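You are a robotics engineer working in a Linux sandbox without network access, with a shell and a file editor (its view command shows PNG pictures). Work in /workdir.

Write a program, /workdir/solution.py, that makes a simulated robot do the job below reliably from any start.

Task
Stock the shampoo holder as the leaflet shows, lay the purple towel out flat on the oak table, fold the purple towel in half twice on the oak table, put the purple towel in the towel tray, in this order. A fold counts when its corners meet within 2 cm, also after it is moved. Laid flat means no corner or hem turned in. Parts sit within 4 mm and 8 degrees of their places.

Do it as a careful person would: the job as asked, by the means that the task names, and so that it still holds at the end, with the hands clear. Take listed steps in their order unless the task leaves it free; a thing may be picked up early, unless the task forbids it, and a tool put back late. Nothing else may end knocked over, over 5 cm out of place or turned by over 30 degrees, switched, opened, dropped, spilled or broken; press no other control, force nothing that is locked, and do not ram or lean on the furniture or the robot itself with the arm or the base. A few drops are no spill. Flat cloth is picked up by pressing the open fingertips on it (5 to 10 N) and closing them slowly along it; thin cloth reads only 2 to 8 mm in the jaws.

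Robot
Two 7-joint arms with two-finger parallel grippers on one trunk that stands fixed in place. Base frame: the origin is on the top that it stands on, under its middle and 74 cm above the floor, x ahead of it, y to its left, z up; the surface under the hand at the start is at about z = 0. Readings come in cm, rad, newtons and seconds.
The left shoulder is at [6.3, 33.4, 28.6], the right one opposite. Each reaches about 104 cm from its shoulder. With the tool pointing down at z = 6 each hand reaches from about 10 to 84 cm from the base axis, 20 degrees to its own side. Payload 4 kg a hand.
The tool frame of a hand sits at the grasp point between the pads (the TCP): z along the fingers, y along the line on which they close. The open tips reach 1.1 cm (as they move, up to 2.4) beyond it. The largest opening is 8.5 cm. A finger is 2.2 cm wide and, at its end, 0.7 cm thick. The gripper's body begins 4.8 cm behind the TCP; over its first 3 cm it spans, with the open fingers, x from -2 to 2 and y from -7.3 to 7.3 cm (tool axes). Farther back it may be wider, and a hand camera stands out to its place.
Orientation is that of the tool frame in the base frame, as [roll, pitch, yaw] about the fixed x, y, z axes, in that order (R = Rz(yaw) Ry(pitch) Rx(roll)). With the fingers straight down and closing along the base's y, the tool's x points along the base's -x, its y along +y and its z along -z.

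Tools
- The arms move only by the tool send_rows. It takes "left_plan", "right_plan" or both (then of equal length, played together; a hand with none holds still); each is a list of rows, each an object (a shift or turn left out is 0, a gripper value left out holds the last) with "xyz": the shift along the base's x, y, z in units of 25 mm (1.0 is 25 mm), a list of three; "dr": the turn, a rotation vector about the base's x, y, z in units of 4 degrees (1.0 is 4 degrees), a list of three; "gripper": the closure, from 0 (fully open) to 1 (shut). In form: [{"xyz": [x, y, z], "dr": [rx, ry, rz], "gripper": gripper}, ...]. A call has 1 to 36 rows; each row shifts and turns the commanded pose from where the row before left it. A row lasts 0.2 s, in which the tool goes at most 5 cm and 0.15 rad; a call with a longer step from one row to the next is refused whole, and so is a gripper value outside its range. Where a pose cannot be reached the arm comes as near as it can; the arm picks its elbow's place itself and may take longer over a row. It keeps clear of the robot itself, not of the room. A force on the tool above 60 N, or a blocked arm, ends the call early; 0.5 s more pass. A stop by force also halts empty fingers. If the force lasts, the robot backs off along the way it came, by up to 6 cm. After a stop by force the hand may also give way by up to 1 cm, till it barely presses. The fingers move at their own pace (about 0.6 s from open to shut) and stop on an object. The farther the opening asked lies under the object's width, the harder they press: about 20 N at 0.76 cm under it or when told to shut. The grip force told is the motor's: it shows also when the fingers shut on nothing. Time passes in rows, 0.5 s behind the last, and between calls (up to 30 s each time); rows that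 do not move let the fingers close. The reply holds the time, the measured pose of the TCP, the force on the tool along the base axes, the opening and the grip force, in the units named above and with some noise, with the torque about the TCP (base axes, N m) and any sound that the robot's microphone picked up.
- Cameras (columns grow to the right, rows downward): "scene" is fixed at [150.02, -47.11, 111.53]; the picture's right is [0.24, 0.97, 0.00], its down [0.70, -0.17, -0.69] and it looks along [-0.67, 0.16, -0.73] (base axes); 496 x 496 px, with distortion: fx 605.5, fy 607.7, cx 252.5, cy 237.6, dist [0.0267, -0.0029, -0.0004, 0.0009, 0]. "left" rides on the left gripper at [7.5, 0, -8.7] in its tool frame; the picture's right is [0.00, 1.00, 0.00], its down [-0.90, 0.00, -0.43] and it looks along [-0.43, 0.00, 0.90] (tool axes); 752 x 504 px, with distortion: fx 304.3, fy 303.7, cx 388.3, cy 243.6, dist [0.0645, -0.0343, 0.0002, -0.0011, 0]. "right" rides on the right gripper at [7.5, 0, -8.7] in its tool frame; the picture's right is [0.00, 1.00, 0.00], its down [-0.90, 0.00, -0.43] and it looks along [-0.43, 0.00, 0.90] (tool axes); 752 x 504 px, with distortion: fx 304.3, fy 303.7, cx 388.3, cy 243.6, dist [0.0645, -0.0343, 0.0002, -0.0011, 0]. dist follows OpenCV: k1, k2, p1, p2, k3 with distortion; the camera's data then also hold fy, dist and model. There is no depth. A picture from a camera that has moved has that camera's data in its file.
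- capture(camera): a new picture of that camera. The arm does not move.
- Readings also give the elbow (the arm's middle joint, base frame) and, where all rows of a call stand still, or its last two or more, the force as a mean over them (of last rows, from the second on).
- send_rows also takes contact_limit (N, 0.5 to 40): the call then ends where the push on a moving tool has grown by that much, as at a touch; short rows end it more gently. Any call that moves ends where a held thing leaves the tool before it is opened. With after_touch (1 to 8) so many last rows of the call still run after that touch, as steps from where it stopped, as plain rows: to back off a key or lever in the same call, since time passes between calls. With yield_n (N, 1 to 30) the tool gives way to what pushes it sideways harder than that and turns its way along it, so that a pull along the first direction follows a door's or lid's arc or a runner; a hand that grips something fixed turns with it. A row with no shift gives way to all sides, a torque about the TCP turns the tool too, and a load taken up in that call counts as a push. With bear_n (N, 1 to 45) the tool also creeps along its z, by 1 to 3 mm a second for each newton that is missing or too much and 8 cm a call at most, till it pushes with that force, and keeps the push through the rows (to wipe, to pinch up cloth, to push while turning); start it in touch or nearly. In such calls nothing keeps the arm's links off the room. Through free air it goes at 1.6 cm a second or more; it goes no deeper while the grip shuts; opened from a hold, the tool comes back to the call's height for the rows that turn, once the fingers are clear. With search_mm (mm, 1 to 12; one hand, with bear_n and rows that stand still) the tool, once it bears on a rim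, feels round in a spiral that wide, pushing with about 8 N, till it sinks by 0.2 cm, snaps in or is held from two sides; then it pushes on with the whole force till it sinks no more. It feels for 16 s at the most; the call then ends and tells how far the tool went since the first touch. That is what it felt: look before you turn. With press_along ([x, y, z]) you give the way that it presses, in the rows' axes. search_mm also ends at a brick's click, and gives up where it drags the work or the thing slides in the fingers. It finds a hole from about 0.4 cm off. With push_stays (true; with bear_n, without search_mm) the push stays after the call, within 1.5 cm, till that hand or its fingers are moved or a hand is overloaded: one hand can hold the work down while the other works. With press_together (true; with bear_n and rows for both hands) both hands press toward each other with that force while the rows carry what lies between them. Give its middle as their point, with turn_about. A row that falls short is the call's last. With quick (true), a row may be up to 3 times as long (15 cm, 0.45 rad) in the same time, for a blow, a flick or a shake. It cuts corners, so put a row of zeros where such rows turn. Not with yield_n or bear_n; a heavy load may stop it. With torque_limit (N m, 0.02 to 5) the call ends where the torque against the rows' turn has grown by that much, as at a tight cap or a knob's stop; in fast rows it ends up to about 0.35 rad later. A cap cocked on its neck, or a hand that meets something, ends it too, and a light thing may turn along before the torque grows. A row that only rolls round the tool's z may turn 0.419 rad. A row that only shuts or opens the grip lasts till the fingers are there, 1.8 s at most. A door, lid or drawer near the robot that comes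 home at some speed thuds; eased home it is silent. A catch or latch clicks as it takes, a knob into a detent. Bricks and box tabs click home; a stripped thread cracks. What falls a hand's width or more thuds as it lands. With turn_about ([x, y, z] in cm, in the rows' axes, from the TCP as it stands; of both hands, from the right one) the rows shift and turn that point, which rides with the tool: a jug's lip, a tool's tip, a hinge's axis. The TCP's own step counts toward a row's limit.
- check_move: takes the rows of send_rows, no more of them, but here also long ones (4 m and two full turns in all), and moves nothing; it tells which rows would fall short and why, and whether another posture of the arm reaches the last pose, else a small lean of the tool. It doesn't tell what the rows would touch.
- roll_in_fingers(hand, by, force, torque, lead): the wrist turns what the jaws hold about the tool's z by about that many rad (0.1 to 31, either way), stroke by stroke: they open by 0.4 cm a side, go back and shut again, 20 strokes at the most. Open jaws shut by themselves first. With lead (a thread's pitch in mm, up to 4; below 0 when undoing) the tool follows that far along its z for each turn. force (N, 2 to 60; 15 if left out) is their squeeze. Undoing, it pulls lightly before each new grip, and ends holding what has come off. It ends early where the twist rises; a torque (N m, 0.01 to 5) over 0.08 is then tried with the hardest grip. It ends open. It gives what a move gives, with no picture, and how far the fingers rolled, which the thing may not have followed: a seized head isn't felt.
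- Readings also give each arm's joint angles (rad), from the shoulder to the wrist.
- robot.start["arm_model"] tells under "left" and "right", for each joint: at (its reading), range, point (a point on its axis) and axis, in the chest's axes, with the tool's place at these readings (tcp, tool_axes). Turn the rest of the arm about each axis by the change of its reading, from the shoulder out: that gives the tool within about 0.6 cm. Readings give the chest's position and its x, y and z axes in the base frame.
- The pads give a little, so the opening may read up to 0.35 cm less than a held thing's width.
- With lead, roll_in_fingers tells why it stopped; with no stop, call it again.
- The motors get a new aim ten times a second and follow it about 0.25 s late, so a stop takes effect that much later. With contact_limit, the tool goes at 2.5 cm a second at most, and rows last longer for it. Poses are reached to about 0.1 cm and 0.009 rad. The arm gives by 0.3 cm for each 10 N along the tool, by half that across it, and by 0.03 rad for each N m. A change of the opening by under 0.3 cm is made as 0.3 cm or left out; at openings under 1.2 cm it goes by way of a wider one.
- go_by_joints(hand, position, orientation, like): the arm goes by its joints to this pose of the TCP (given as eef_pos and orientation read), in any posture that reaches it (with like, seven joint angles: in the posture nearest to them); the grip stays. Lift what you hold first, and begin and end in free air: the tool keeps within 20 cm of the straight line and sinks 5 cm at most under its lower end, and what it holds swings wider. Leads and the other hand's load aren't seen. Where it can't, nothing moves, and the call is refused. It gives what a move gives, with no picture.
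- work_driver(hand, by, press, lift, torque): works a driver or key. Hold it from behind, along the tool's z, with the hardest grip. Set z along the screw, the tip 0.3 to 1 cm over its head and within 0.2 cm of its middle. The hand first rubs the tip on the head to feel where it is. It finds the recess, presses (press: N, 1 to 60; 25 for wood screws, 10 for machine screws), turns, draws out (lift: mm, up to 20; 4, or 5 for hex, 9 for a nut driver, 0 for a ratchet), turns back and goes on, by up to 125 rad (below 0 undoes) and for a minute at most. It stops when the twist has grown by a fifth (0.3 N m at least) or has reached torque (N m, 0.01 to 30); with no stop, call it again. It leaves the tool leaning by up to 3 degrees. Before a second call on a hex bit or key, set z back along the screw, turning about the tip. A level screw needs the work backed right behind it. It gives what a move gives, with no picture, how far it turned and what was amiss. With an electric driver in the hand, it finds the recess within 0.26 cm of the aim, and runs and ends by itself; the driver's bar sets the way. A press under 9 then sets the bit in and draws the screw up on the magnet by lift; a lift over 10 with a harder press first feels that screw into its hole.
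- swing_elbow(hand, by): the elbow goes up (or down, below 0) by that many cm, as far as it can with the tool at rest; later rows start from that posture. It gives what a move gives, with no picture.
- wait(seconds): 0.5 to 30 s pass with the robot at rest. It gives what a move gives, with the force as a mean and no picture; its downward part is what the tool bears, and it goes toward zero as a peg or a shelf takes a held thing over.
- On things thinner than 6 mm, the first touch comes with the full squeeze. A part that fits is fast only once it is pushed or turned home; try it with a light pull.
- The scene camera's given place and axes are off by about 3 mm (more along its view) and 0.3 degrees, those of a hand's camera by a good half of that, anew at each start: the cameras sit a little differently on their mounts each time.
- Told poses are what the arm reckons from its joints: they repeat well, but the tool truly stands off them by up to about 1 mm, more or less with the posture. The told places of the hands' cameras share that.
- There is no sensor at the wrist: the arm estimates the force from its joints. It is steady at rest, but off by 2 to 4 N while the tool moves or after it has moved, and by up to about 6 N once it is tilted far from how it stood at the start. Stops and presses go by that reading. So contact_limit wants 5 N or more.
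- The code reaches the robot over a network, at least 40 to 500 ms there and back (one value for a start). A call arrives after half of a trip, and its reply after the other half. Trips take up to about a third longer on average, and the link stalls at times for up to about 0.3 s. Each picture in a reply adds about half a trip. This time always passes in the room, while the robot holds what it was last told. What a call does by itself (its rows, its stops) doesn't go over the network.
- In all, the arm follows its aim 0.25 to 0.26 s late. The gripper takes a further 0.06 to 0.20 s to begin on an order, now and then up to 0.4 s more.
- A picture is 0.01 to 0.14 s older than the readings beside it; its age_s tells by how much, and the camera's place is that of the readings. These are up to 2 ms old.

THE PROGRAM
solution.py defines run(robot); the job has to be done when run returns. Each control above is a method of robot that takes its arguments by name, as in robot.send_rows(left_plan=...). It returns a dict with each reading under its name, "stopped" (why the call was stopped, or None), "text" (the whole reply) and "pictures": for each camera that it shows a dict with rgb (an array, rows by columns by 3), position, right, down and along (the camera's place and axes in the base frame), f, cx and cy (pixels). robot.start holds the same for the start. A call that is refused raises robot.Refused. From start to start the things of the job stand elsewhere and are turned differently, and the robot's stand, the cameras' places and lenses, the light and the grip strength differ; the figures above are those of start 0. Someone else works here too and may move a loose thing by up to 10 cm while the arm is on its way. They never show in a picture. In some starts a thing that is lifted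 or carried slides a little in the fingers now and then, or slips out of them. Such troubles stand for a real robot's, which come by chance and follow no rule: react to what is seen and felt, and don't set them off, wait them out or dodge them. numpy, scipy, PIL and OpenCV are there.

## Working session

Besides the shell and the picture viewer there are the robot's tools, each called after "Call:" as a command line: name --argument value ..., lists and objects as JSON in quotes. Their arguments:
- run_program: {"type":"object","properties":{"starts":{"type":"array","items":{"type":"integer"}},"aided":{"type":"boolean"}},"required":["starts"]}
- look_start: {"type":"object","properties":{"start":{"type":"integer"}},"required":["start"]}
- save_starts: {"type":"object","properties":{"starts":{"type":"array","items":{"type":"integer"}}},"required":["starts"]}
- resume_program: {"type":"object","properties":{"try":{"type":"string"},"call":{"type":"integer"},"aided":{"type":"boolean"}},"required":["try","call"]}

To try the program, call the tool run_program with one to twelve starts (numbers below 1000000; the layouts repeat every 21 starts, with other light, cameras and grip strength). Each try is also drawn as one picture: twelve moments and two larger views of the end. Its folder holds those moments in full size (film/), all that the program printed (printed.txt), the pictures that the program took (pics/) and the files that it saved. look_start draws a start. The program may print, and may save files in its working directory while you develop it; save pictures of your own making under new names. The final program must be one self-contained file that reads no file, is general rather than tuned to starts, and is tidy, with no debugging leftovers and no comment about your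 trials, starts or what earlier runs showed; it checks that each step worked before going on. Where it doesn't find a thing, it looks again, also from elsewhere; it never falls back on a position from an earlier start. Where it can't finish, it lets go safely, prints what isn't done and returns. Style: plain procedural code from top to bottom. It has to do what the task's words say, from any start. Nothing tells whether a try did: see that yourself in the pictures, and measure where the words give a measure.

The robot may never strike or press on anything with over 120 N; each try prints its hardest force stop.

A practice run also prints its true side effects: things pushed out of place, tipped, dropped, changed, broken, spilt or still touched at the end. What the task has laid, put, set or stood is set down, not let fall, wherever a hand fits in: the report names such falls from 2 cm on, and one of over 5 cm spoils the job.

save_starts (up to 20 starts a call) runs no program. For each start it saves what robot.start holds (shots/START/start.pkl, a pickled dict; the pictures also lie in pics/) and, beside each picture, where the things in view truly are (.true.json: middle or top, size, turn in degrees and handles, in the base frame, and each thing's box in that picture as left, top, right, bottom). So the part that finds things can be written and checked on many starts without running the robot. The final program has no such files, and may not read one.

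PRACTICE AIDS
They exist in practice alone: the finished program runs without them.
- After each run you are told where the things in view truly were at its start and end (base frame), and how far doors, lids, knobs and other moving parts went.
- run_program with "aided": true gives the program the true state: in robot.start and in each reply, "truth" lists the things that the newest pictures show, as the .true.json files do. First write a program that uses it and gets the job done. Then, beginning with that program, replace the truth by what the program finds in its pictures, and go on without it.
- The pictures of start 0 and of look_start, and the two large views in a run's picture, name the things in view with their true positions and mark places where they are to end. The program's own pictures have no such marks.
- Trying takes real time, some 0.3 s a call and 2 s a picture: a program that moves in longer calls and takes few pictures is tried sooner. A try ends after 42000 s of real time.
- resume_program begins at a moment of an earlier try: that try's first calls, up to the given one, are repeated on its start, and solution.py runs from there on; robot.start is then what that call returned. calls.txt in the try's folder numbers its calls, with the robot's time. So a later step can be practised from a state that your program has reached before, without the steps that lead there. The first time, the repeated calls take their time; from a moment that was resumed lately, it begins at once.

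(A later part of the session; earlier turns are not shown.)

```bash
cd /workdir && cat src/c_stock.py
```

```text
# ---------------------------------------------------------------- stocking the holder

def fit_holder(view, place):
    """The holder's place in a view, and the contrast, up to 1, along the worse pair of its edges."""
    view, corners = without(view, ['leaflet', 'holder'] + list(PARTS)), at_height(rectangle(HOLDER), PLATE)
    place = fit_place([view], 'dark', place, corners, 1.5, 0.18)[0]
    points, tangents, _ = polygon_outline(corners, 0.4)(None)
    outward = at_height(-normal(tangents), 0.0)
    (inner, seen), (outer, also) = [sample(view, 'dark', placed(place, points + step * outward)) for step in (-0.3, 0.3)]
    weights = abs(tangents[:, :2]).T * seen * also
    return place, (weights @ (inner - outer) / (weights.sum(1) + 1)).min()


def locate_holder(hand):
    """Notes exactly where the holder stands, and returns a view from straight above it."""
    for _ in range(5):
        before = world['holder']
        view = look_down(hand, before, 29)
        place, quality = fit_holder(view, before)
        log('holder', r1(place, 2), r1(quality, 2), TRUTH['shampoo holder']['centre'], TRUTH['shampoo holder']['yaw'])
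        if quality < 0.4:
            views = [look_down(hand, before[:2] + 12 * direction(angle), 38) for angle in np.arange(3) * 2.1 + random.random()]
            nearby = length(GRID - before[:2]) < 25
            place = find_rectangle(from_above(views, 'dark', PLATE)[1] * nearby, from_above(views, 'oak')[1] * nearby, HOLDER, 2.0)[0]
            place[2] = before[2] + wrap(2 * (place[2] - before[2])) / 2
        note('holder', place)
        if quality >= 0.4 and length(place[:2] - before[:2]) < 2:
            return view
    raise Trouble('the holder was not found')


def calibrate(hand):
    """Looks at the holder from four sides, to learn how the camera sits and which way round the holder is."""
    locate_holder(hand)
    views, rows, seen = [], [np.eye(5)[2:] * 0.1], [np.zeros(3)]
    outline = polygon_outline(at_height(rectangle(HOLDER), PLATE), 0.4)
    for turn, tilt in ((0.9, -0.05), (2.4, -0.45), (3.9, -0.05), (5.4, -0.45)):
        headings = bearing(world['holder'][:2] - SHOULDER[hand][:2]) + turn + np.arange(-0.45, 0.5, 0.15)
        view = look_down(hand, world['holder'], 29, headings=headings, tilts=(tilt, -0.25, -0.5 - tilt))
        place, quality = fit_holder(view, world['holder'])
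        if quality > 0.4 and length(place[:2] - world['holder'][:2]) < 1:
            frame = at_height(place, 0.0), turned(place[2] * UP)
            view = without(view, ['leaflet'] + list(PARTS))
            seen.append(fit_outline([without(view, ['holder'])], 'dark', frame, outline, np.eye(6)[:3], 0.3, 0.18)[0][0])
            rows.append(np.c_[np.eye(3)[:, :2], -view['axes'].T])
            views.append((view, place))
    if len(views) < 3:
        raise Trouble('the holder was not seen well')
    solution = np.linalg.lstsq(np.vstack(rows), np.concatenate(seen), rcond=None)[0]
    log('calib', hand, r1(solution, 2), r1(np.std(np.vstack(rows) @ solution - np.concatenate(seen)), 3))
    state['mount', hand] = solution[2:]
    label = np.array([(x, y, PLATE) for x in np.linspace(-1.4, 1.4, 20) for y in (-6.55, -6.35, -6.15)])
    light = [sum(np.prod(sample(view, 'light', placed(place + (0, 0, flip), label)), 0).mean() for view, place in views)
             for flip in (0, np.pi)]
    log('label', r1(light, 2))
    note('holder', (*solution[:2], world['holder'][2] + np.pi * np.argmax(light)))


def in_seat(name, frame):
    return frame[1][2, 2] > 0.995 and length(frame[0] - at_height(seat(name), PLATE)) < 0.5


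def fit_loose_part(views, name, place):
    """The frame of a part near a place that may stand, lean or lie, and how well it fits."""
    part, views = PARTS[name], [without(view, ['leaflet']) for view in views]

    def agreement(points):
        values, seen = np.moveaxis([sample(view, part['colour'], points) for view in views], 1, 0)
        return (values * seen).sum(0) / np.maximum(seen.sum(0), 2)

    points = np.concatenate([at_height(GRID[length(GRID - place) < 12], height) for height in np.arange(0.5, 11)])
    votes = agreement(points)
    centre, fits = points[votes >= 0.85 * votes.max()].mean(0), []
    for azimuth, lean in [(0, 0)] + [(azimuth, lean) for lean in (0.5, 1.1, 1.6, 2.2, 2.9) for azimuth in HEADINGS[::2]]:
        rotation = turned(azimuth * UP) @ turned((0, lean, 0))
        start = centre - np.mean(part['coloured']) * rotation[:, 2], rotation
        freedoms = np.vstack([np.eye(6)[:3], np.c_[np.zeros((2, 3)), rotation.T[:2]]])
        (origin, rotation), quality = fit_part(views, name, start, freedoms, 2.0)
        lowest = min(origin[2] + end * rotation[2, 2] - radius * length(rotation[:2, 2]) for radius, *ends in part['sections'] for end in ends)
        afloat = max(-lowest, lowest - (3.0 if within(world['holder'], HOLDER, origin) > -4 else 0.8), 0)
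        colour = agreement(origin + np.outer(part['coloured'], rotation[:, 2])).mean()
        fits.append((quality + 0.5 * colour - 0.2 * afloat + 0.15 * (rotation[2, 2] > 0.99), origin, rotation))
    score, origin, rotation = max(fits, key=lambda fit: fit[0])
    log('search', name, r1(score, 2), r1(centre), r1(origin, 2), r1(rotation[:, 2], 2), 'centre', r1(origin + rotation[:, 2] * part['sections'][-1][2] / 2), tr(name))
    if rotation[2, 2] < 0.99:
        return (origin, rotation), score
    gaps = {thing: length(origin[:2] - seat(thing)) for thing in PARTS}
    levels = [0.0] if within(world['holder'], HOLDER, origin) < -1 else [PARTS[thing]['ring'][1] for thing in PARTS if gaps[thing] < 6]
    levels = [PLATE] if gaps[name] < 0.7 else levels + [PLATE] * (min(gaps.values()) < 1.2 or not levels)
    return fit_part(views, name, upright(origin, min(levels, key=lambda level: abs(level - origin[2]))), SLIDE, 0.6)[0], score


def search_part(name):
    """Finds a part that has been moved or has fallen: first near to where it was, then on the whole table."""
    for wide in (False, True, True):
        views = tour(0.15) if wide else [look_down(hand_near(frames[name][0]), frames[name][0], 36)]
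        place, score = spot_part(views, name)
        if score > 0.12:
            hand = hand_near(place)
            views = [look_down(hand, place + 11 * direction(angle), 28) for angle in np.arange(4) * np.pi / 2 + random.random()]
            frame, score = fit_loose_part(views, name, place)
            if score > 0.7:
                note_part(name, frame)
                (stocked.add if in_seat(name, frame) else stocked.discard)(name)
                lost.discard(name)
                return
    raise Trouble(f'the {name} was not found')


def locate_part(hand, name):
    """Notes exactly where an upright part is."""
    for _ in range(3):
        origin = frames[name][0]
        view = look_down(hand, origin, origin[2] + PARTS[name]['sections'][-1][2] + 17)
        frame, quality = fit_crown(view, name, fit_part([view], name, frames[name], SLIDE)[0])
        log('nadir', r1(frame[0], 2), r1(quality, 2), tr(name))
        if quality < 0.55:
            break
        note_part(name, frame)
        if length(frame[0] - origin) < 1.5:
            return
    if state['setbacks'] < 2:
        raise Trouble(f'the {name} was not seen where it was')


def grip_position(name, frame, rotation):
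    """Where the TCP is when the pads hold a part."""
    width, height = PARTS[name]['grip']
    return frame[0] + height * frame[1][:, 2] - (fingertip(width) - 1.1) * rotation[..., 2]


def rise_to_clear(name):
    """How far above its grip the hand must be for the fingertips to clear a part."""
    return max(PARTS[name]['sections'][-1][2] - PARTS[name]['grip'][1], 2.0) + 3.0


def finger_gap():
    """How much wider than a part the fingers open to take it; less once roomier ways have failed."""
    return 2.4 if state['setbacks'] < 2 else 1.3


def grip_room(hand, name, frame, rotations, gap):
    """How roomy each way of holding a part is, on the straight way down to it; below 0 it does not work."""
    positions = np.array([grip_position(name, frame, rotations) + rise * UP for rise in range(0, 11, 2)])
    path = positions, np.broadcast_to(rotations, (6, *rotations.shape))
    free = clearance(hand, path, PARTS[name]['grip'][0] + gap, ignore=[name, 'towel'], alone=True).min(0)
    reach, least = slack(hand, *path).min(0), 0.1 - 0.2 * min(state['setbacks'], 4)
    return np.minimum(free - least, 3.0) + np.minimum(reach, 4.0) / 2 - 20 * (np.maximum(least - free, 0) + np.maximum(-reach, 0))


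def lies(name):
    return frames[name][1][2, 2] < np.cos(0.9)


def frame_to_grip(name):
    """A part's frame; for one that lies, a frame that leans by just as much as the hand is to turn it."""
    (origin, rotation), height = frames[name], PARTS[name]['grip'][1]
    if not lies(name):
        return frames[name]
    lean = min(np.arccos(max(rotation[2, 2], -1)) - PARTS[name]['settles'], 1.55)
    pads = np.maximum(origin + height * rotation[:, 2], (-np.inf, -np.inf, 1.9))
    rotation = turned(bearing(rotation[:, 2]) * UP) @ turned((0, lean, 0))
    return pads - height * rotation[:, 2], rotation


def plan_part(name, hands):
    """How to stand a part in its seat, or else on a bare place: (hand, rotation to take, target, rotation to put), or None."""
    frame = frame_to_grip(name)
    axis = frame[1][:, 2]
    lean, tilts = np.arccos(np.clip(axis[2], -1, 1)), np.arange(-1.5, 1.51 if lies(name) else 0.8, 0.15)
    takes = puts = np.array([[tool(heading, tilt) for heading in HEADINGS] for tilt in tilts])
    if lean > 0:
        takes = np.array([[tool(bearing(axis), tilt - lean), tool(bearing(axis) + np.pi, tilt + lean)] for tilt in tilts])
    take_room = {hand: grip_room(hand, name, frame, takes, finger_gap()) for hand in hands}
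    for target in ([] if lies(name) else [at_height(seat(name), PLATE)]) + free_spots(name, frame[0]):
        plans = []
        for hand in hands:
            for k in np.flatnonzero(take_room[hand].max(1) > 0):
                put_room = grip_room(hand, name, upright(target, target[2]), puts[k], 1.6)
                score = take_room[hand][k].max() + put_room.max() - 3 * abs(tilts[k]) + 3 * (('mount', hand) in state)
                if put_room.max() > 0:
                    plans.append((score + random.normal(0, min(state['setbacks'], 2)), hand,
                                  takes[k, take_room[hand][k].argmax()], target, puts[k, put_room.argmax()]))
        if plans:
            best = max(plans, key=lambda plan: plan[0])
            log('plan', name, best[1], r1(best[0]), r1(target), r1(best[2][:, 2], 2), r1(best[4][:, 2], 2))
            return best[1:]
    log('no plan', name)
    return None


def free_spots(name, near):
    """Some bare places on the table with room for a part and the hand, the nearest first."""
    cells = at_height(GRID[::8, ::8].reshape(-1, 2), 0.0)
    boxes = stand_boxes() + [box for thing in blocks if thing != name for box in blocks[thing]]
    free = (within(world['table'], TABLE, cells) > 9) & (box_distance(cells, boxes) > 8) & (within(world['tray'], TRAY, cells) < 0)
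    return sorted(cells[free], key=lambda cell: length(cell[:2] - near[:2]))[:40:4]


def view_in_hand(hand):
    """A view of the hand's camera, in the tool frame."""
    view, (position, rotation) = look(hand), pose(hand)
    return dict(view, position=(view['position'] - position) @ rotation, axes=view['axes'] @ rotation)


def follow_slide(name, held, before, after):
    """The frame of a held part after it may have slid, from matching its looks in two views."""
    origin, rotation = held
    rays = np.stack(np.meshgrid(np.arange(-0.3, 0.3, 0.01), np.arange(-0.3, 0.6, 0.01), 1.0), -1).reshape(-1, 3) @ before['axes']
    depths = np.arange(6.0, 22.0, 0.1)
    inside = in_sections((before['position'] - origin + depths[:, None, None] * rays) @ rotation, PARTS[name]['sections'], 0.15)
    skin = (before['position'] + depths[inside.argmax(0), None] * rays)[inside.any(0)]
    skin = skin[sample(before, 'edge', skin)[1] > 0]
    pads = origin + PARTS[name]['grip'][1] * rotation[:, 2]

    def moved(points, change):
        return pads + (change[0], 0, change[1]) + (points - pads) @ turned((0, change[2] / 4, 0)).T

    def pattern(view, points):
        values = np.array([sample(view, layer, points)[0] for layer in ('edges', 'colour')])
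        return unit(values - values.mean(1, keepdims=True))

    def mismatch(change):
        return 0.05 * length(change) - (wanted * pattern(after, moved(skin, change))).sum()

    change = np.zeros(3)
    for blur in (6.0, 3.0, 1.5):
        for view in (before, after):
            view['edges'] = cv2.GaussianBlur(np.sqrt(view['edge']), (0, 0), blur)
            view['colour'] = cv2.GaussianBlur(view[PARTS[name]['colour']], (0, 0), blur)
        wanted, simplex = pattern(before, skin), change + np.eye(4)[:, 1:] * blur / 8
        change = optimize.minimize(mismatch, change, method='Nelder-Mead',
                                   options=dict(initial_simplex=simplex, xatol=0.02, fatol=0.001)).x
    log('slide', r1(change, 2), r1([mismatch(np.zeros(3)), mismatch(change)], 2))
    if length(change) < 0.35 or mismatch(np.zeros(3)) - mismatch(change) < 0.4:
        return held
    return moved(origin, change), turned((0, change[2] / 4, 0)) @ rotation


def pick_part(hand, name, frame, rotation):
    """Grips a part and lifts it a little; returns its frame in the tool frame and a view of it there."""
    width = PARTS[name]['grip'][0]
    position = grip_position(name, frame, rotation)
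    travel(hand, (position + rise_to_clear(name) * UP, rotation), width + finger_gap())
    seen, quality = fit_part([look(hand)], name, frames[name], SLIDE, 1.0)
    log('pre', r1(seen[0] - frames[name][0], 2), r1(quality, 2), tr(name))
    if quality < 0.3 or length(seen[0] - frames[name][0]) > 0.7:
        raise Trouble(f'the {name} is no longer where it was')
    if not move({hand: [(position, rotation)]}, 0.5, contact_limit=8):
        raise Trouble(f'the fingers met something on the way down to the {name}')
    set_opening([hand], width - 0.9)
    log('grip', opening(hand), rel(hand, name))
    if abs(opening(hand) - width + 0.1) > 0.45:
        raise Trouble(f'the {name} is not in the fingers')
    position, rotation = pose(hand)
    held = (frame[0] - position) @ rotation, rotation.T @ frame[1]
    held[0][1] = -PARTS[name]['grip'][1] * held[1][1, 2]
    view = view_in_hand(hand)
    if not move({hand: [(position + 4 * UP, rotation)]}, 1.5):
        raise Trouble(f'the {name} slipped')
    return held, view


def standing(held, foot, rotation):
    """The pose, near to a rotation, in which a held part stands upright on a point."""
    axis = rotation @ held[1][:, 2]
    rotation = turned(np.cross(axis, UP)) @ rotation
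    return foot - rotation @ held[0], rotation


def part_load(name, held):
    return np.array([(*(held[0] + height * held[1][:, 2]), 0, radius) for radius, bottom, top in PARTS[name]['sections']
                     for height in np.arange(bottom + radius / 2, top + radius / 2, 1.5)])


def bring_part(hand, name, held, view, target, rotation):
    """Carries a held part over a point and lowers it till it touches; returns its frame in the hand."""
    load = part_load(name, held)
    low, high = (standing(held, at_height(target, height), rotation) for height in (5.0, 14.0))
    try:
        travel(hand, low, load=load, ignore=[name], step=2.5)
    except Trouble:
        if not holds(hand, name):
            raise
        travel(hand, high, load=load, ignore=[name], step=2.5)
        move({hand: [low]}, 1.5)
    held = follow_slide(name, held, view, view_in_hand(hand))
    log('hover', rel(hand, name), r1(held[0] + held[1][:, 2] * PARTS[name]['sections'][-1][2] / 2, 2), r1(target, 2), true_seat(name))
    if holds(hand, name) and move({hand: [standing(held, at_height(target, 4.0), rotation)]}, 1.0):
        move({hand: [standing(held, target - 0.7 * UP, rotation)]}, 0.25, contact_limit=6)
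    if not holds(hand, name):
        raise Trouble(f'the {name} slipped')
    return held


def holds(hand, name):
    return abs(opening(hand) - PARTS[name]['grip'][0] + 0.1) < 0.5


def release_part(hand, name):
    set_opening([hand], PARTS[name]['grip'][0] + 1.6)
    position, rotation = pose(hand)
    move({hand: [(position + rise_to_clear(name) * UP, rotation)]}, 2.0)


def plan_shift(name):
    """How to lay a lying part on a bare place with its top toward the arm: (hand, frame and rotation to take, pose to put)."""
    (origin, rotation), height = frame_to_grip(name), PARTS[name]['grip'][1]
    tilts, best = np.arange(-1.05, 1.1, 0.15), (0.0,)
    takes = np.array([tool(bearing(rotation[:, 2]) + flip, tilt) for flip in (0, np.pi) for tilt in tilts])
    for hand, slide in itertools.product(HANDS, np.arange(0, height - 2, 2.0)):
        frame = origin - slide * rotation[:, 2], rotation
        take_room = grip_room(hand, name, frame, takes, finger_gap()) - abs(np.tile(tilts, 2))
        take = takes[take_room.argmax()]
        for spot in free_spots(name, SHOULDER[hand] + (50, 0, 0))[:5] if take_room.max() > -1 else []:
            for astray in np.arange(-2, 4) * np.pi / 3:
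                spin = turned((bearing(SHOULDER[hand] - spot) + astray - bearing(rotation[:, 2])) * UP)
                laid = spot + 1.9 * UP - height * spin @ rotation[:, 2], spin @ rotation
                put_room = grip_room(hand, name, laid, spin @ take, 1.6)
                score = 10 + take_room.max() + min(put_room, 3) - 2 * abs(astray) - 0.3 * slide
                if put_room > 0 and score > best[0]:
                    best = score, hand, frame, take, (grip_position(name, laid, spin @ take), spin @ take)
    if len(best) == 1:
        raise Trouble(f'there is no room to take the {name}')
    return best[1:]


def shift_part(name):
    """Moves a part that cannot be stood up where it lies."""
    hand, frame, take, (position, rotation) = plan_shift(name)
    log('shift', hand, r1(position), r1(take[:, 2], 2), r1(rotation[:, 2], 2))
    park(other(hand))
    held = pick_part(hand, name, frame, take)[0]
    travel(hand, (position + 6 * UP, rotation), load=part_load(name, held), ignore=[name], step=2.5)
    move({hand: [(position - 0.5 * UP, rotation)]}, 0.4, contact_limit=6)
    release_part(hand, name)
    note_part(name, (position + rotation @ held[0], rotation @ held[1]))
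    lost.add(name)


def stock_part(hand, name):
    """Takes a part to its seat; one that lies or is awkward to hold is stood on a bare place instead."""
    if frames[name][1][2, 2] == 1:
        locate_part(hand, name)
    plan = plan_part(name, [hand])
    if plan is None and lies(name):
        return shift_part(name)
    if plan is None:
        raise Trouble(f'there is no room to take the {name}')
    _, take, target, put = plan
    held, view = pick_part(hand, name, frame_to_grip(name), take)
    now = bring_part(hand, name, held, view, target, put)

    def sunk():
        return (pose(hand)[0] + pose(hand)[1] @ now[0])[2] < (PLATE + PARTS[name]['ring'][1]) / 2

    log('down', r1(pose(hand)[0] + pose(hand)[1] @ now[0], 2), r1(force(hand)), rel(hand, name))
    if target[2] > 0 and not sunk():
        call('send_rows', **{hand + '_plan': [{}] * 3}, bear_n=8, search_mm=7, press_along=[0, 0, -1])
        log('SEARCH', r1(pose(hand)[0] + pose(hand)[1] @ now[0], 2), r1(force(hand)), rel(hand, name))
        if not sunk():
            move({hand: [(pose(hand)[0] + 3 * UP, pose(hand)[1])]}, 1.0)
            target = max(free_spots(name, target), key=lambda spot: grip_room(hand, name, upright(spot), put, 1.6))
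            bring_part(hand, name, held, view, target, put)
    release_part(hand, name)
    if lies(name):
        lost.add(name)
    note_part(name, upright(target, target[2]))
    log('left', tr(name), true_seat(name))
    if target[2] > 0:
        stocked.add(name)
        state['setbacks'] = 0


def let_go_of_part(name):
    """After a mishap: sets down what a hand may still hold, and counts the part as lost."""
    for hand in [hand for hand in HANDS if opening(hand) < OPEN - 0.5]:
        position, rotation = pose(hand)
        if holds(hand, name):
            with suppress(Trouble):
                spot = at_height(free_spots(name, position)[0], 14.0)
                travel(hand, (spot, rotation), load=np.array([(0, 0, 2, drop, 3.0) for drop in (0, 4)]), ignore=[name], step=2.5)
            move({hand: [(at_height(pose(hand)[0], 2.0), pose(hand)[1])]}, 0.5, contact_limit=6)
        frames[name] = upright(pose(hand)[0])
        if pose(hand)[0][2] < 24:
            release_part(hand, name)
    blocks.pop(name, None)
    lost.add(name)


def check_holder(hand):
    """Notes where the holder stands now, and counts as lost each part that no longer sits in its seat."""
    park(other(hand))
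    if ('mount', hand) not in state:
        calibrate(hand)
    view = locate_holder(hand)
    for name in stocked:
        frame, quality = fit_crown(view, name, frames[name])
        log('check', name, r1(length(frame[0] - frames[name][0]), 2), r1(quality, 2))
        if quality < 0.35 or not in_seat(name, frame):
            lost.add(name)


def stock_holder():
    """Seats the parts in the leaflet's order, checking all that are seated each time."""
    hand = min(HANDS, key=lambda hand: length(world['holder'][:2] - SHOULDER[hand][:2]))
    for _ in range(30):
        name = None
        try:
            searched = set(lost)
            for part in searched:
                search_part(part)
            missing = [part for part in PARTS if part not in stocked]
            plan = plan_part(missing[0], HANDS) if missing else None
            hand = plan[0] if plan else hand
            check_holder(hand)
            lost.difference_update(searched)
            if not lost and not missing:
                return
            if not lost:
                name = missing[0]
                stock_part(hand, name)
        except Trouble as trouble:
            log('TROUBLE', trouble, name and tr(name))
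            state['setbacks'] += 1
            if name:
                let_go_of_part(name)
            draw_back()
    raise Trouble('a part would not go into its seat')
```

```bash
cd /workdir && cat src/d_towel.py
```

```text
# ---------------------------------------------------------------- seeing the towel

TOWEL = np.array([43.5, 26.0])
STEP = 0.2


def footprint(views, around, height):
    """The outline of the largest purple patch, anticlockwise in even steps, and its points at which no view sees on."""
    fine = 0.15
    cells = around[:2] + np.stack(np.meshgrid(*[np.arange(-48, 48, fine)] * 2), -1)
    purple, known = np.zeros((2, *cells.shape[:2]))
    for view in views[::-1]:
        values, seen = sample(view, 'purple', at_height(cells, height))
        purple, known = np.where(seen > 0, values, purple), np.maximum(known, seen)
    mask = cv2.morphologyEx((purple > 0.5).astype(np.uint8), cv2.MORPH_OPEN, np.ones((3, 3)))
    mask = cv2.morphologyEx(mask, cv2.MORPH_CLOSE, cv2.getStructuringElement(cv2.MORPH_ELLIPSE, (9, 9)))
    contours = cv2.findContours(mask, cv2.RETR_EXTERNAL, cv2.CHAIN_APPROX_NONE)[0]
    if max(map(cv2.contourArea, contours), default=0) * fine ** 2 < 15:
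        return None, None
    columns, rows = max(contours, key=cv2.contourArea)[::-1, 0].T
    hidden = ndimage.minimum_filter(known, 7, mode='constant')[rows, columns] == 0
    points = ndimage.gaussian_filter1d(cells[rows, columns], 1.5, axis=0, mode='wrap')
    points = np.vstack([points, points[:1]])
    run = np.r_[0, np.cumsum(length(np.diff(points, axis=0)))]
    outline = np.stack([np.interp(np.arange(0, run[-1], STEP), run, axis) for axis in points.T], -1)
    return outline, cells[rows, columns][hidden]


def box_of(outline):
    """The place, with x along the long side, and the size of the smallest rectangle round an outline."""
    centre, size, angle = cv2.minAreaRect(outline.astype(np.float32))
    return np.r_[centre, np.radians(angle) + (size[0] < size[1]) * np.pi / 2], np.sort(size)[::-1]


def area(outline):
    return cv2.contourArea(outline.astype(np.float32))


def note_towel(place, size):
    world['towel'] = np.array(place, float)
    blocks['towel'] = [(*place, *np.maximum(size / 2 - 2, 0), 2.0, 3.0)]


def spot_towel(views):
    """Notes roughly where the towel lies, from views of the whole table."""
    patches, count = ndimage.label((from_above(views, 'purple', 1.5)[0] > 0.7) & (within(world['table'], TABLE) > 0))
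    if count == 0:
        raise Trouble('the towel was not found')
    note_towel(*box_of(GRID[patches == 1 + np.argmax(np.bincount(patches.ravel())[1:])]))


def observe_towel(height=0.4):
    """Looks at the towel from above till its whole outline is seen, and returns that."""
    views, target, spread = [], world['towel'], np.array([-0.15, 0, 0.15])
    hand = hand_near(target)
    for _ in range(7):
        headings = (world['towel'][2] + np.array([[1], [-1]]) * np.pi / 2 + spread).ravel()
        view = look_down(hand, target, 43, headings=headings, tilts=(-0.17, -0.3, 0.0))
        views.append(without(view, ['leaflet'] + list(PARTS)))
        outline, hidden = footprint(views, world['towel'], height)
        if outline is None:
            spot_towel(tour(0.15))
            views, target, hand = [], world['towel'], hand_near(world['towel'])
        elif len(hidden) > 3 and len(views) < 4:
            target, spread = hidden[random.integers(len(hidden))], np.arange(-1.2, 1.3, 0.4)
        else:
            note_towel(*box_of(outline))
            log('towel', r1(world['towel'], 2), r1(box_of(outline)[1], 2), 'area', r1(area(outline) / TOWEL.prod(), 3), len(views), tt())
            return outline
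    raise Trouble('the towel was not found')


def find_tips(outline):
    """The outline's convex tips, each as (likeness to a true corner, index, point, directions of its two edges)."""
    index, legs = np.arange(len(outline)), []
    for steps in (np.arange(3, 21), -np.arange(3, 21)):
        points = outline[(index[:, None] + steps) % len(outline)]
        middle = points.mean(1)
        along = unit(points[:, 9:].mean(1) - points[:, :9].mean(1))
        legs.append((middle, along, ((points - middle[:, None]) * normal(along)[:, None]).sum(-1).std(1)))
    (first, ahead, rough), (second, behind, uneven) = legs
    angles = bearing(behind) - bearing(ahead)
    angles %= 2 * np.pi
    crossing = first + ahead * (((second - first) * normal(behind)).sum(-1) / np.minimum(-np.sin(angles), -0.2))[:, None]
    blunt = length(crossing - outline)
    flaws = ((angles - np.pi / 2) / 0.35) ** 2 + (rough ** 2 + uneven ** 2) / 0.15 ** 2 + (blunt / 0.7) ** 2
    flaws[angles > 2.6] = np.inf
    best = index[(flaws == ndimage.minimum_filter1d(flaws, 31, mode='wrap')) & np.isfinite(flaws)]
    return [(1 / (1 + flaws[i] / 2), i, crossing[i] if blunt[i] < 0.8 else outline[i], (ahead[i], behind[i])) for i in best]


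def flat_corners(outline):
    """The four corners, anticlockwise and beginning with a long edge, if the towel lies flat; else None."""
    tips = sorted(find_tips(outline), key=lambda tip: -tip[0])[:4]
    if len(tips) < 4 or tips[-1][0] < 0.5 or area(outline) < 0.96 * TOWEL.prod():
        return None
    corners = np.array([tip[2] for tip in sorted(tips, key=lambda tip: tip[1])])
    corners = np.roll(corners, int(length(corners[1] - corners[0]) < length(corners[2] - corners[1])), 0)
    sides = length(np.roll(corners, -1, 0) - corners).reshape(2, 2)
    skew = length(corners[2] - corners[0]) - length(corners[3] - corners[1])
    log('flat?', r1(sides, 2), r1(skew, 2), r1([tip[0] for tip in tips], 2))
    return corners if (abs(sides - TOWEL) < (1.5, 1.0)).all() and abs(skew) < 2.0 else None


def rim_point(outline, origin, way):
    """Where a line from inside leaves the outline."""
    offsets = outline - origin
    near = (abs(offsets @ normal(way)) < 1.0) & (offsets @ way > 0)
    return origin + way * (np.median(offsets[near] @ way) if near.any() else 0.0)


# ---------------------------------------------------------------- handling cloth

# Ways to take an edge: the opening, the finger that stays (1 inner, -1 outer) and how far inside the edge it stands,
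# the height that the lower finger aims for, how much higher the inner finger is, the most roll spent on that, the
# closing per row, the least reading of a good grip, the roll at letting go, and the height of the edge.
NIP = dict(width=4.0, stays=1, pin=3.5, depth=-0.1, step=0.19, roll=0.08, pace=1.0, least=0.1, ending=0.0, top=0.4)
WIDE_NIP = dict(width=6.0, stays=1, pin=5.2, depth=-0.2, step=0.7, roll=0.3, pace=0.6, least=0.6, ending=-0.6, top=0.4)
RIDGE = dict(width=8.0, stays=-1, pin=1.3, depth=1.1, step=0.0, roll=0.0, pace=0.5, least=1.5, ending=0.0, top=1.6)
TUG = dict(width=5.5, stays=1, pin=4.8, depth=-0.15, step=1.3, roll=0.3, pace=0.6, least=0.7, ending=0.3, top=1.5)
INSET = 1.8
LEANS = np.array([(tilt, roll) for tilt in np.arange(-5, 6) * 0.2 for roll in np.arange(-4, 5) * 0.2])
LEANED = np.array([tool(0.0, *lean) for lean in LEANS])


def at_tip(tips, rotations, width=0.8):
    """Where the TCP is when the lowest part of the fingertips is at these points."""
    across = rotations[..., 0]
    rise = at_height(across * np.clip(across[..., 2:] / 0.4, -1, 1), abs(across[..., 2]))
    return tips + 1.1 * rise + (width / 2 + 0.7) * abs(rotations[..., 2:, 1]) * UP - fingertip(width) * rotations[..., 2]


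def room(hand, path, width):
    return np.minimum(slack(hand, *path), clearance(hand, path, width, ignore=['towel'], alone=True))


def tightness(gap):
    """What it costs to have little room; it rises steeply where there is none."""
    return 0.5 * np.maximum(3 - gap, 0) + 10 * np.maximum(0.5 - gap, 0)


def held_point(edge, inward, style):
    """Where the shut fingertips are after taking an edge."""
    in_tray = within(world['tray'], TRAY, edge) > 0
    return at_height(edge + (style['pin'] - 0.3 * style['stays']) * inward, 0.4 + 0.5 * in_tray)


def lean_along(hand, grip, tips, headings):
    """Poses that take the fingertips from a grip through points, leaning as little as reach and room allow; their cost."""
    edge, inward, heading, style = grip
    rotations = turned(np.r_[heading, headings][:, None] * UP)[:, None] @ LEANED
    tips = np.vstack([held_point(edge, inward, style), tips])
    positions = at_tip(tips[:, None], rotations)
    costs = tightness(room(hand, (positions, rotations), 4.0)) + length(LEANS)
    opened = at_tip(tips[0] - at_height(inward, 0.0) * style['stays'] * (style['width'] / 2 - 0.3), rotations[0], style['width'])
    side = np.sign(inward @ normal(direction(heading)))
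    costs[0] += tightness(room(hand, (opened, rotations[0]), style['width'])) + 8 * LEANS[:, 0] ** 2
    costs[0] += 1000 * (abs(LEANS[:, 1] - side * style['roll']) > 0.11)
    costs[-1] += 4 * LEANS[:, 0] ** 2 + 30 * (LEANS[:, 1] - side * style['ending']) ** 2
    changes = length(LEANS[:, None] - LEANS)
    total, origins = costs[0], []
    for cost, distance in zip(costs[1:], length(np.diff(tips, axis=0))):
        options = total[:, None] + 30 * changes ** 2 / (distance + 1)
        origins.append(options.argmin(0))
        total = options.min(0) + cost
    chosen = [total.argmin()]
    for origin in origins[::-1]:
        chosen.insert(0, origin[chosen[0]])
    return [(positions[k, s], rotations[k, s]) for k, s in enumerate(chosen)], total.min()


def plan_hands(options):
    """The cheapest of the options for each hand, as (cost, grips, routes); the cost is infinite if it does not work.

    An option is (grip, fingertip points, headings, own cost), and a grip is (edge point, inward way, heading, style)."""
    choices = [[(hand, grip, *lean_along(hand, grip, tips, headings), extra) for grip, tips, headings, extra in own]
               for hand, own in options.items()]
    combinations = sorted(itertools.product(*choices), key=lambda picks: sum(pick[3] + pick[4] for pick in picks))
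    for picks in combinations[:4]:
        routes = {hand: poses for hand, _, poses, _, _ in picks}
        paths = through(routes, 2.5)
        gaps = [room(hand, paths[hand], 1.0).min() for hand in paths]
        gaps += [room(hand, routes[hand][0], grip[3]['width']) for hand, grip, *_ in picks]
        if len(paths) == 2:
            gaps.append(arms_apart(*[spheres(hand, *paths[hand], 3.0) for hand in paths]).min() - 3)
        if min(gaps) > -0.3:
            return sum(pick[3] + pick[4] for pick in picks), {pick[0]: pick[1] for pick in picks}, routes
    return np.inf, None, None


def cheapest(plans):
    return min(plans, key=lambda plan: plan[0], default=(np.inf, None, None))


def pinch(hand, grip, rotation):
    """Takes an edge: one fingertip presses on the cloth and stays, the other slides in along the table."""
    edge, inward, heading, style = grip
    width = style['width']
    floor = held_point(edge, inward, style)[2] - 0.4
    upright_jaws = tool(heading, np.arctan2(-rotation[2, 0], -rotation[2, 2]))

    def fingers(gap, height):
        roll, gap = min(style['step'] / (gap + 0.7), style['roll']), max(gap, 0.6)
        rotation = turned(-roll * at_height(normal(inward), 0.0)) @ upright_jaws
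        middle = edge + inward * (style['pin'] - style['stays'] * gap / 2 * np.cos(roll))
        return at_tip(at_height(middle, floor + height), rotation, gap), rotation

    travel(hand, fingers(width, 7.0), width)
    steps = np.arange(-2.0, 2.0, 0.05)
    purple, seen = sample(look(hand), 'purple', at_height(edge + steps[:, None] * inward, floor + style['top']))
    shift = steps[np.argmax(np.cumsum((0.5 - purple) * seen))]
    log('pinch', hand, r1(edge), r1(inward, 2), 'tilt', r1(np.arcsin(rotation[2, 0]), 2), 'shift', r1(shift, 2), r1(seen.mean(), 2))
    if seen.all():
        if abs(shift) > 1.8:
            raise Trouble('the towel is not where it was')
        edge = edge + shift * inward
    depth = style['depth']
    move({hand: [fingers(width, 5.0)]})
    if not move({hand: [fingers(width, depth + 1.4)]}, 0.5, contact_limit=12):
        depth += max(pose(hand)[0][2] - fingers(width, depth)[0][2] - 0.3, 0)
    gaps = np.r_[[width] * 4, np.linspace(width, 0, int(width / style['pace']) + 2)[1:], 0, 0, 0]
    heights = depth + np.r_[0.7, 0.3, np.zeros(len(gaps) - 3), 0.8]
    done = play({hand: [np.array(part) for part in zip(*map(fingers, gaps, heights))]}, gaps)
    log('   shut', done, r1(depth, 2), opening(hand), r1(force(hand)))
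    if not done or opening(hand) < style['least']:
        raise Trouble('the towel is not in the fingers')


def take_towel(grips, routes):
    if grips is None:
        raise Trouble('the towel cannot be reached where it lies')
    for hand in HANDS:
        if hand not in grips or contorted(hand):
            park(hand)
    for hand in sorted(grips, key=lambda hand: length(pose(hand)[0][:2] - world['towel'][:2])):
        pinch(hand, grips[hand], routes[hand][0][1])


def carry_towel(routes, step=2.0):
    if not move(routes, step) or min(opening(hand) for hand in routes) < 0.1:
        raise Trouble('the towel slipped')


def release_towel(hands, width):
    log('   laid', [opening(hand) for hand in hands], tt())
    paths = {}
    for hand in hands:
        position, rotation = pose(hand)
        rise = (width - 1) / 2 * abs(rotation[2, 1]) * UP
        away = unit(UP - rotation[:, 2])
        steps = np.array([0.4 * rise, 0.8 * rise, rise, rise] + [rise + gone * away for gone in (1.5, 4, 7, 10)])
        paths[hand] = position + steps, np.repeat(rotation[None], len(steps), 0)
    play(paths, np.r_[0.4 * width, 0.7 * width, [width] * 6])


def set_towel_down():
    """After a mishap: lowers whatever the hands may still hold till it touches, and lets go."""
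    hands = [hand for hand in HANDS if opening(hand) < 2.2]
    holding = [hand for hand in hands if opening(hand) > 0.1]
    for hand in hands:
        if hand not in holding:
            set_opening([hand], 3.0)
    for hand in holding:
        position, rotation = pose(hand)
        spots = position[:2] + np.linspace(0, 1, 6)[:, None] * (world['spread'][:2] - position[:2])
        lows = [leaned(hand, at_height(spot, 7.0), tool(heading_of(rotation))) for spot in spots]
        low = max(lows, key=lambda low: min(room(hand, low, 5.0), clearance(hand, low, 5.0, ignore=['towel']), 3.0))
        if position[2] > 8:
            travel(hand, low, ignore=['towel'], step=2.0)
        world['towel'][:2] = pose(hand)[0][:2]
        release_towel([hand], 5.0)


# ---------------------------------------------------------------- laying the towel out

def hands_for(first, second):
    """Which hand takes which of two points, so that the arms do not cross."""
    middle = (first + second) / 2
    return HANDS if (first - second) @ normal(unit(middle)) > 0 else HANDS[::-1]


def choose_spread():
    """A place for the flat towel that is clear of everything, with both long edges within reach of both hands."""
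    rim = polygon_outline(at_height(rectangle(TOWEL), 0.0), 3.0)(None)[0]
    rim = np.vstack([rim, at_height(rectangle(TOWEL), 0.0), 0.5 * rim])
    boxes = stand_boxes() + [box for name in blocks if name != 'towel' for box in blocks[name]]
    tilts = np.arange(-4, 5) * 0.2
    jaws = np.array([tool(flip, tilt) for flip in (0, np.pi) for tilt in tilts])

    def cost(place):
        points = placed(place, rim)
        margin = min(box_distance(points, boxes).min(), within(world['table'], TABLE, points).min() + 1)
        if margin < 0:
            return 1000 - margin
        corners = placed(place, rectangle(TOWEL - (2 * INSET, 4.0)))
        rotations = turned(place[2] * UP) @ jaws
        edges = []
        for ends in (corners[:2], corners[2:]):
            total, arms = 0.0, []
            for hand, end in zip(hands_for(*ends), ends):
                positions = at_tip(at_height(end, 0.4), rotations)
                costs = tightness(room(hand, (positions, rotations), 5.0) - 1) + 8 * np.tile(tilts, 2) ** 2
                total += costs.min()
                arms.append(spheres(hand, positions[costs.argmin()], rotations[costs.argmin()], 5.0))
            edges.append(total + tightness(arms_apart(*arms) - 6))
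        return 2 * tightness(margin - 1.5) + min(edges) + 0.5 * max(edges)

    table = world['table']
    places = [np.r_[placed(table, random.uniform(-0.5, 0.5, 2) * (np.array(TABLE) - TOWEL[1])), random.uniform(0, np.pi)]
              for _ in range(1500)]
    ranked = sorted((cost(place), *place) for place in places)
    for scatter in (4.0, 2.5, 1.5, 1.0):
        places = np.repeat(np.array(ranked[:12])[:, 1:], 10, 0) + random.normal(0, scatter, (120, 3)) * (1, 1, 0.04)
        ranked = sorted(ranked[:12] + [(cost(place), *place) for place in places])
    log('spread', r1(ranked[0], 2))
    world['spread'] = np.array(ranked[0][1:])


def corner_grips(tip, toward, style):
    """The two ways round in which a hand can take a corner by the edge that runs most nearly toward a point."""
    _, _, point, legs = tip
    along, beside = sorted(legs, key=lambda leg: -leg @ (toward - point))
    inward = normal(along) * np.sign(normal(along) @ beside)
    sharp = max(along @ beside, 0) / max(inward @ beside, 0.5)
    edge = point + along * (INSET + sharp * style['pin'] / 2)
    return [(edge, inward, bearing(along) + flip, style) for flip in (0, np.pi)]


def plan_lay(first, second, way):
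    """Takes two corners and lays the towel down on its place, moving one way across it."""
    centre, pair = world['spread'][:2], np.array([first[2], second[2]])
    across = way * normal(direction(world['spread'][2]))
    ends = placed(world['spread'], [(TOWEL[0] / 2 - INSET, 0), (INSET - TOWEL[0] / 2, 0)])
    hands = hands_for(*pair)
    ends = ends if hands_for(*ends) == hands else ends[::-1]
    span = min(length(pair[0] - pair[1]) - 2 * INSET, TOWEL[0] - 2 * INSET - 3)
    swing = wrap(bearing(ends[0] - ends[1]) - bearing(pair[0] - pair[1]))
    options = {}
    for hand, tip, partner, end, side in zip(hands, (first, second), pair[::-1], ends, (1, -1)):
        options[hand] = []
        for grip in corner_grips(tip, partner, NIP):
            heading = grip[2] + swing
            heading += wrap(2 * (world['spread'][2] - heading)) / 2
            start, line = centre - 15.5 * across, bearing(pair[0] - pair[1])
            tips = [at_height(held_point(*grip[:2], NIP), 8.0)]
            tips += [at_height(pair.mean(0) + share * (start - pair.mean(0)) + side * span / 2 * direction(line + share * swing), z)
                     for share, z in ((0.15, 24), (0.6, 29), (1.0, 29))]
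            tips += [at_height(end + shift * across, z) for shift, z in ((-15.5, 29), (-12.3, 22.3), (-2.3, 12.6), (7.2, 3.6), (10.4, 0.9))]
            headings = grip[2] + (heading - grip[2]) * np.r_[0, 0.15, 0.6, np.ones(6)]
            options[hand].append((grip, tips, headings, 0.0))
    return plan_hands(options)


def lay_by_two(grips, routes):
    """Hangs the towel by two corners, pulls the edge between them taut and lays it down."""
    take_towel(grips, routes)
    carry_towel({hand: poses[1:5] for hand, poses in routes.items()}, 2.5)
    outward = {hand: unit(at_height(routes[hand][5][0] - routes[other(hand)][5][0], 0.0)) for hand in HANDS}
    log('   hang', [r1(force(hand)) for hand in HANDS], tt())
    free = move({hand: [(routes[hand][5][0] + 0.8 * outward[hand], routes[hand][5][1])] for hand in HANDS}, 0.3, contact_limit=6)
    log('   taut', free, r1(length(pose('left')[0] - pose('right')[0])), [r1(force(hand)) for hand in HANDS], tt())
    lack = {hand: ((routes[hand][5][0] - pose(hand)[0]) @ outward[hand] + 0.4) * outward[hand] for hand in HANDS}
    carry_towel({hand: [(position - lack[hand], rotation) for position, rotation in routes[hand][5:]] for hand in HANDS})
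    state['lays'].append(np.array([pose(hand)[0][:2] for hand in HANDS]))
    release_towel(HANDS, 5.5)
    note_towel(world['spread'], TOWEL)


def plan_drag(tip, outline, hand, way):
    """Lifts the towel by one tip till it hangs free, and trails it out along its place."""
    along, middle = way * direction(world['spread'][2]), outline.mean(0)
    tips = [at_height(tip[2], 9.0), at_height((tip[2] + middle) / 2, 28.0), at_height(middle, 49.0)]
    tips += [at_height(world['spread'][:2] + shift * along, z) for shift, z in ((-21, 49), (-14, 37), (11, 10), (22, 1.1))]
    options = []
    for grip in [grip for leg in tip[3] for grip in corner_grips(tip, tip[2] + leg, NIP)]:
        heading = grip[2] + bearing(along) - bearing(-tip[3][0] - tip[3][1])
        options.append((grip, tips, [grip[2]] * 3 + [heading] * 4, 0.0))
    return plan_hands({hand: options})


def lay_by_one(grips, routes):
    take_towel(grips, routes)
    carry_towel({hand: poses[1:] for hand, poses in routes.items()}, 2.5)
    release_towel(list(grips), 5.5)
    note_towel(world['spread'], TOWEL)
    state['lays'] = []


def pair_worth(first, second, outline):
    """How much it promises to hang the towel by two tips: most for the ends of a long edge, then for any far apart."""
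    gap, steps = length(first[2] - second[2]), abs(first[1] - second[1])
    straight = min(steps, len(outline) - steps) * STEP < 1.08 * gap
    if not TOWEL[1] + 4 < gap < TOWEL[0] + 2:
        return 0.0
    corners = first[0] * second[0] * (1.3 if straight and gap > TOWEL[0] - 8 else 1.0)
    return corners + 0.15 * gap / TOWEL[0]


def open_further(outline, doubt):
    """One step toward a flat towel: by a long edge if one shows, else by the best tip. Doubt adds chance."""
    tips = find_tips(outline)
    log('tips', [(r1(tip[0], 2), r1(tip[2])) for tip in tips])
    share = area(outline) / TOWEL.prod()
    pairs = []
    for pair in itertools.combinations(tips, 2) if share > (0.4 if len(state['lays']) < 3 else 0.8) else ():
        again = share < 0.8 and any(all(length(held - tip[2]).min() < 7 for tip in pair) for held in state['lays'])
        pairs.append((pair_worth(*pair, outline) * random.lognormal(0, doubt) * (0.4 if again else 1.0), pair))
    pairs = sorted((pair for pair in pairs if pair[0] > 0.1), key=lambda pair: -pair[0])[:4]
    plan = cheapest((cost - 25 * worth, grips, routes) for worth, pair in pairs
                    for cost, grips, routes in (plan_lay(*pair, way) for way in (1, -1)))
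    log('pairs', [(r1(worth, 2), r1(pair[0][2]), r1(pair[1][2])) for worth, pair in pairs], r1(plan[0]))
    if plan[1] and random.random() > doubt / 2:
        return lay_by_two(*plan[1:])
    tips = sorted(((tip[0] * random.lognormal(0, doubt), tip) for tip in tips), key=lambda tip: -tip[0])
    for some in (tips[:2], tips[2:]):
        plan = cheapest((cost - 40 * worth, grips, routes) for worth, tip in some for hand in HANDS
                        for cost, grips, routes in (plan_drag(tip, outline, hand, way) for way in (1, -1)))
        log('drag', r1(plan[0]))
        if plan[1]:
            return lay_by_one(*plan[1:])
    raise Trouble('no part of the towel is within reach')
```

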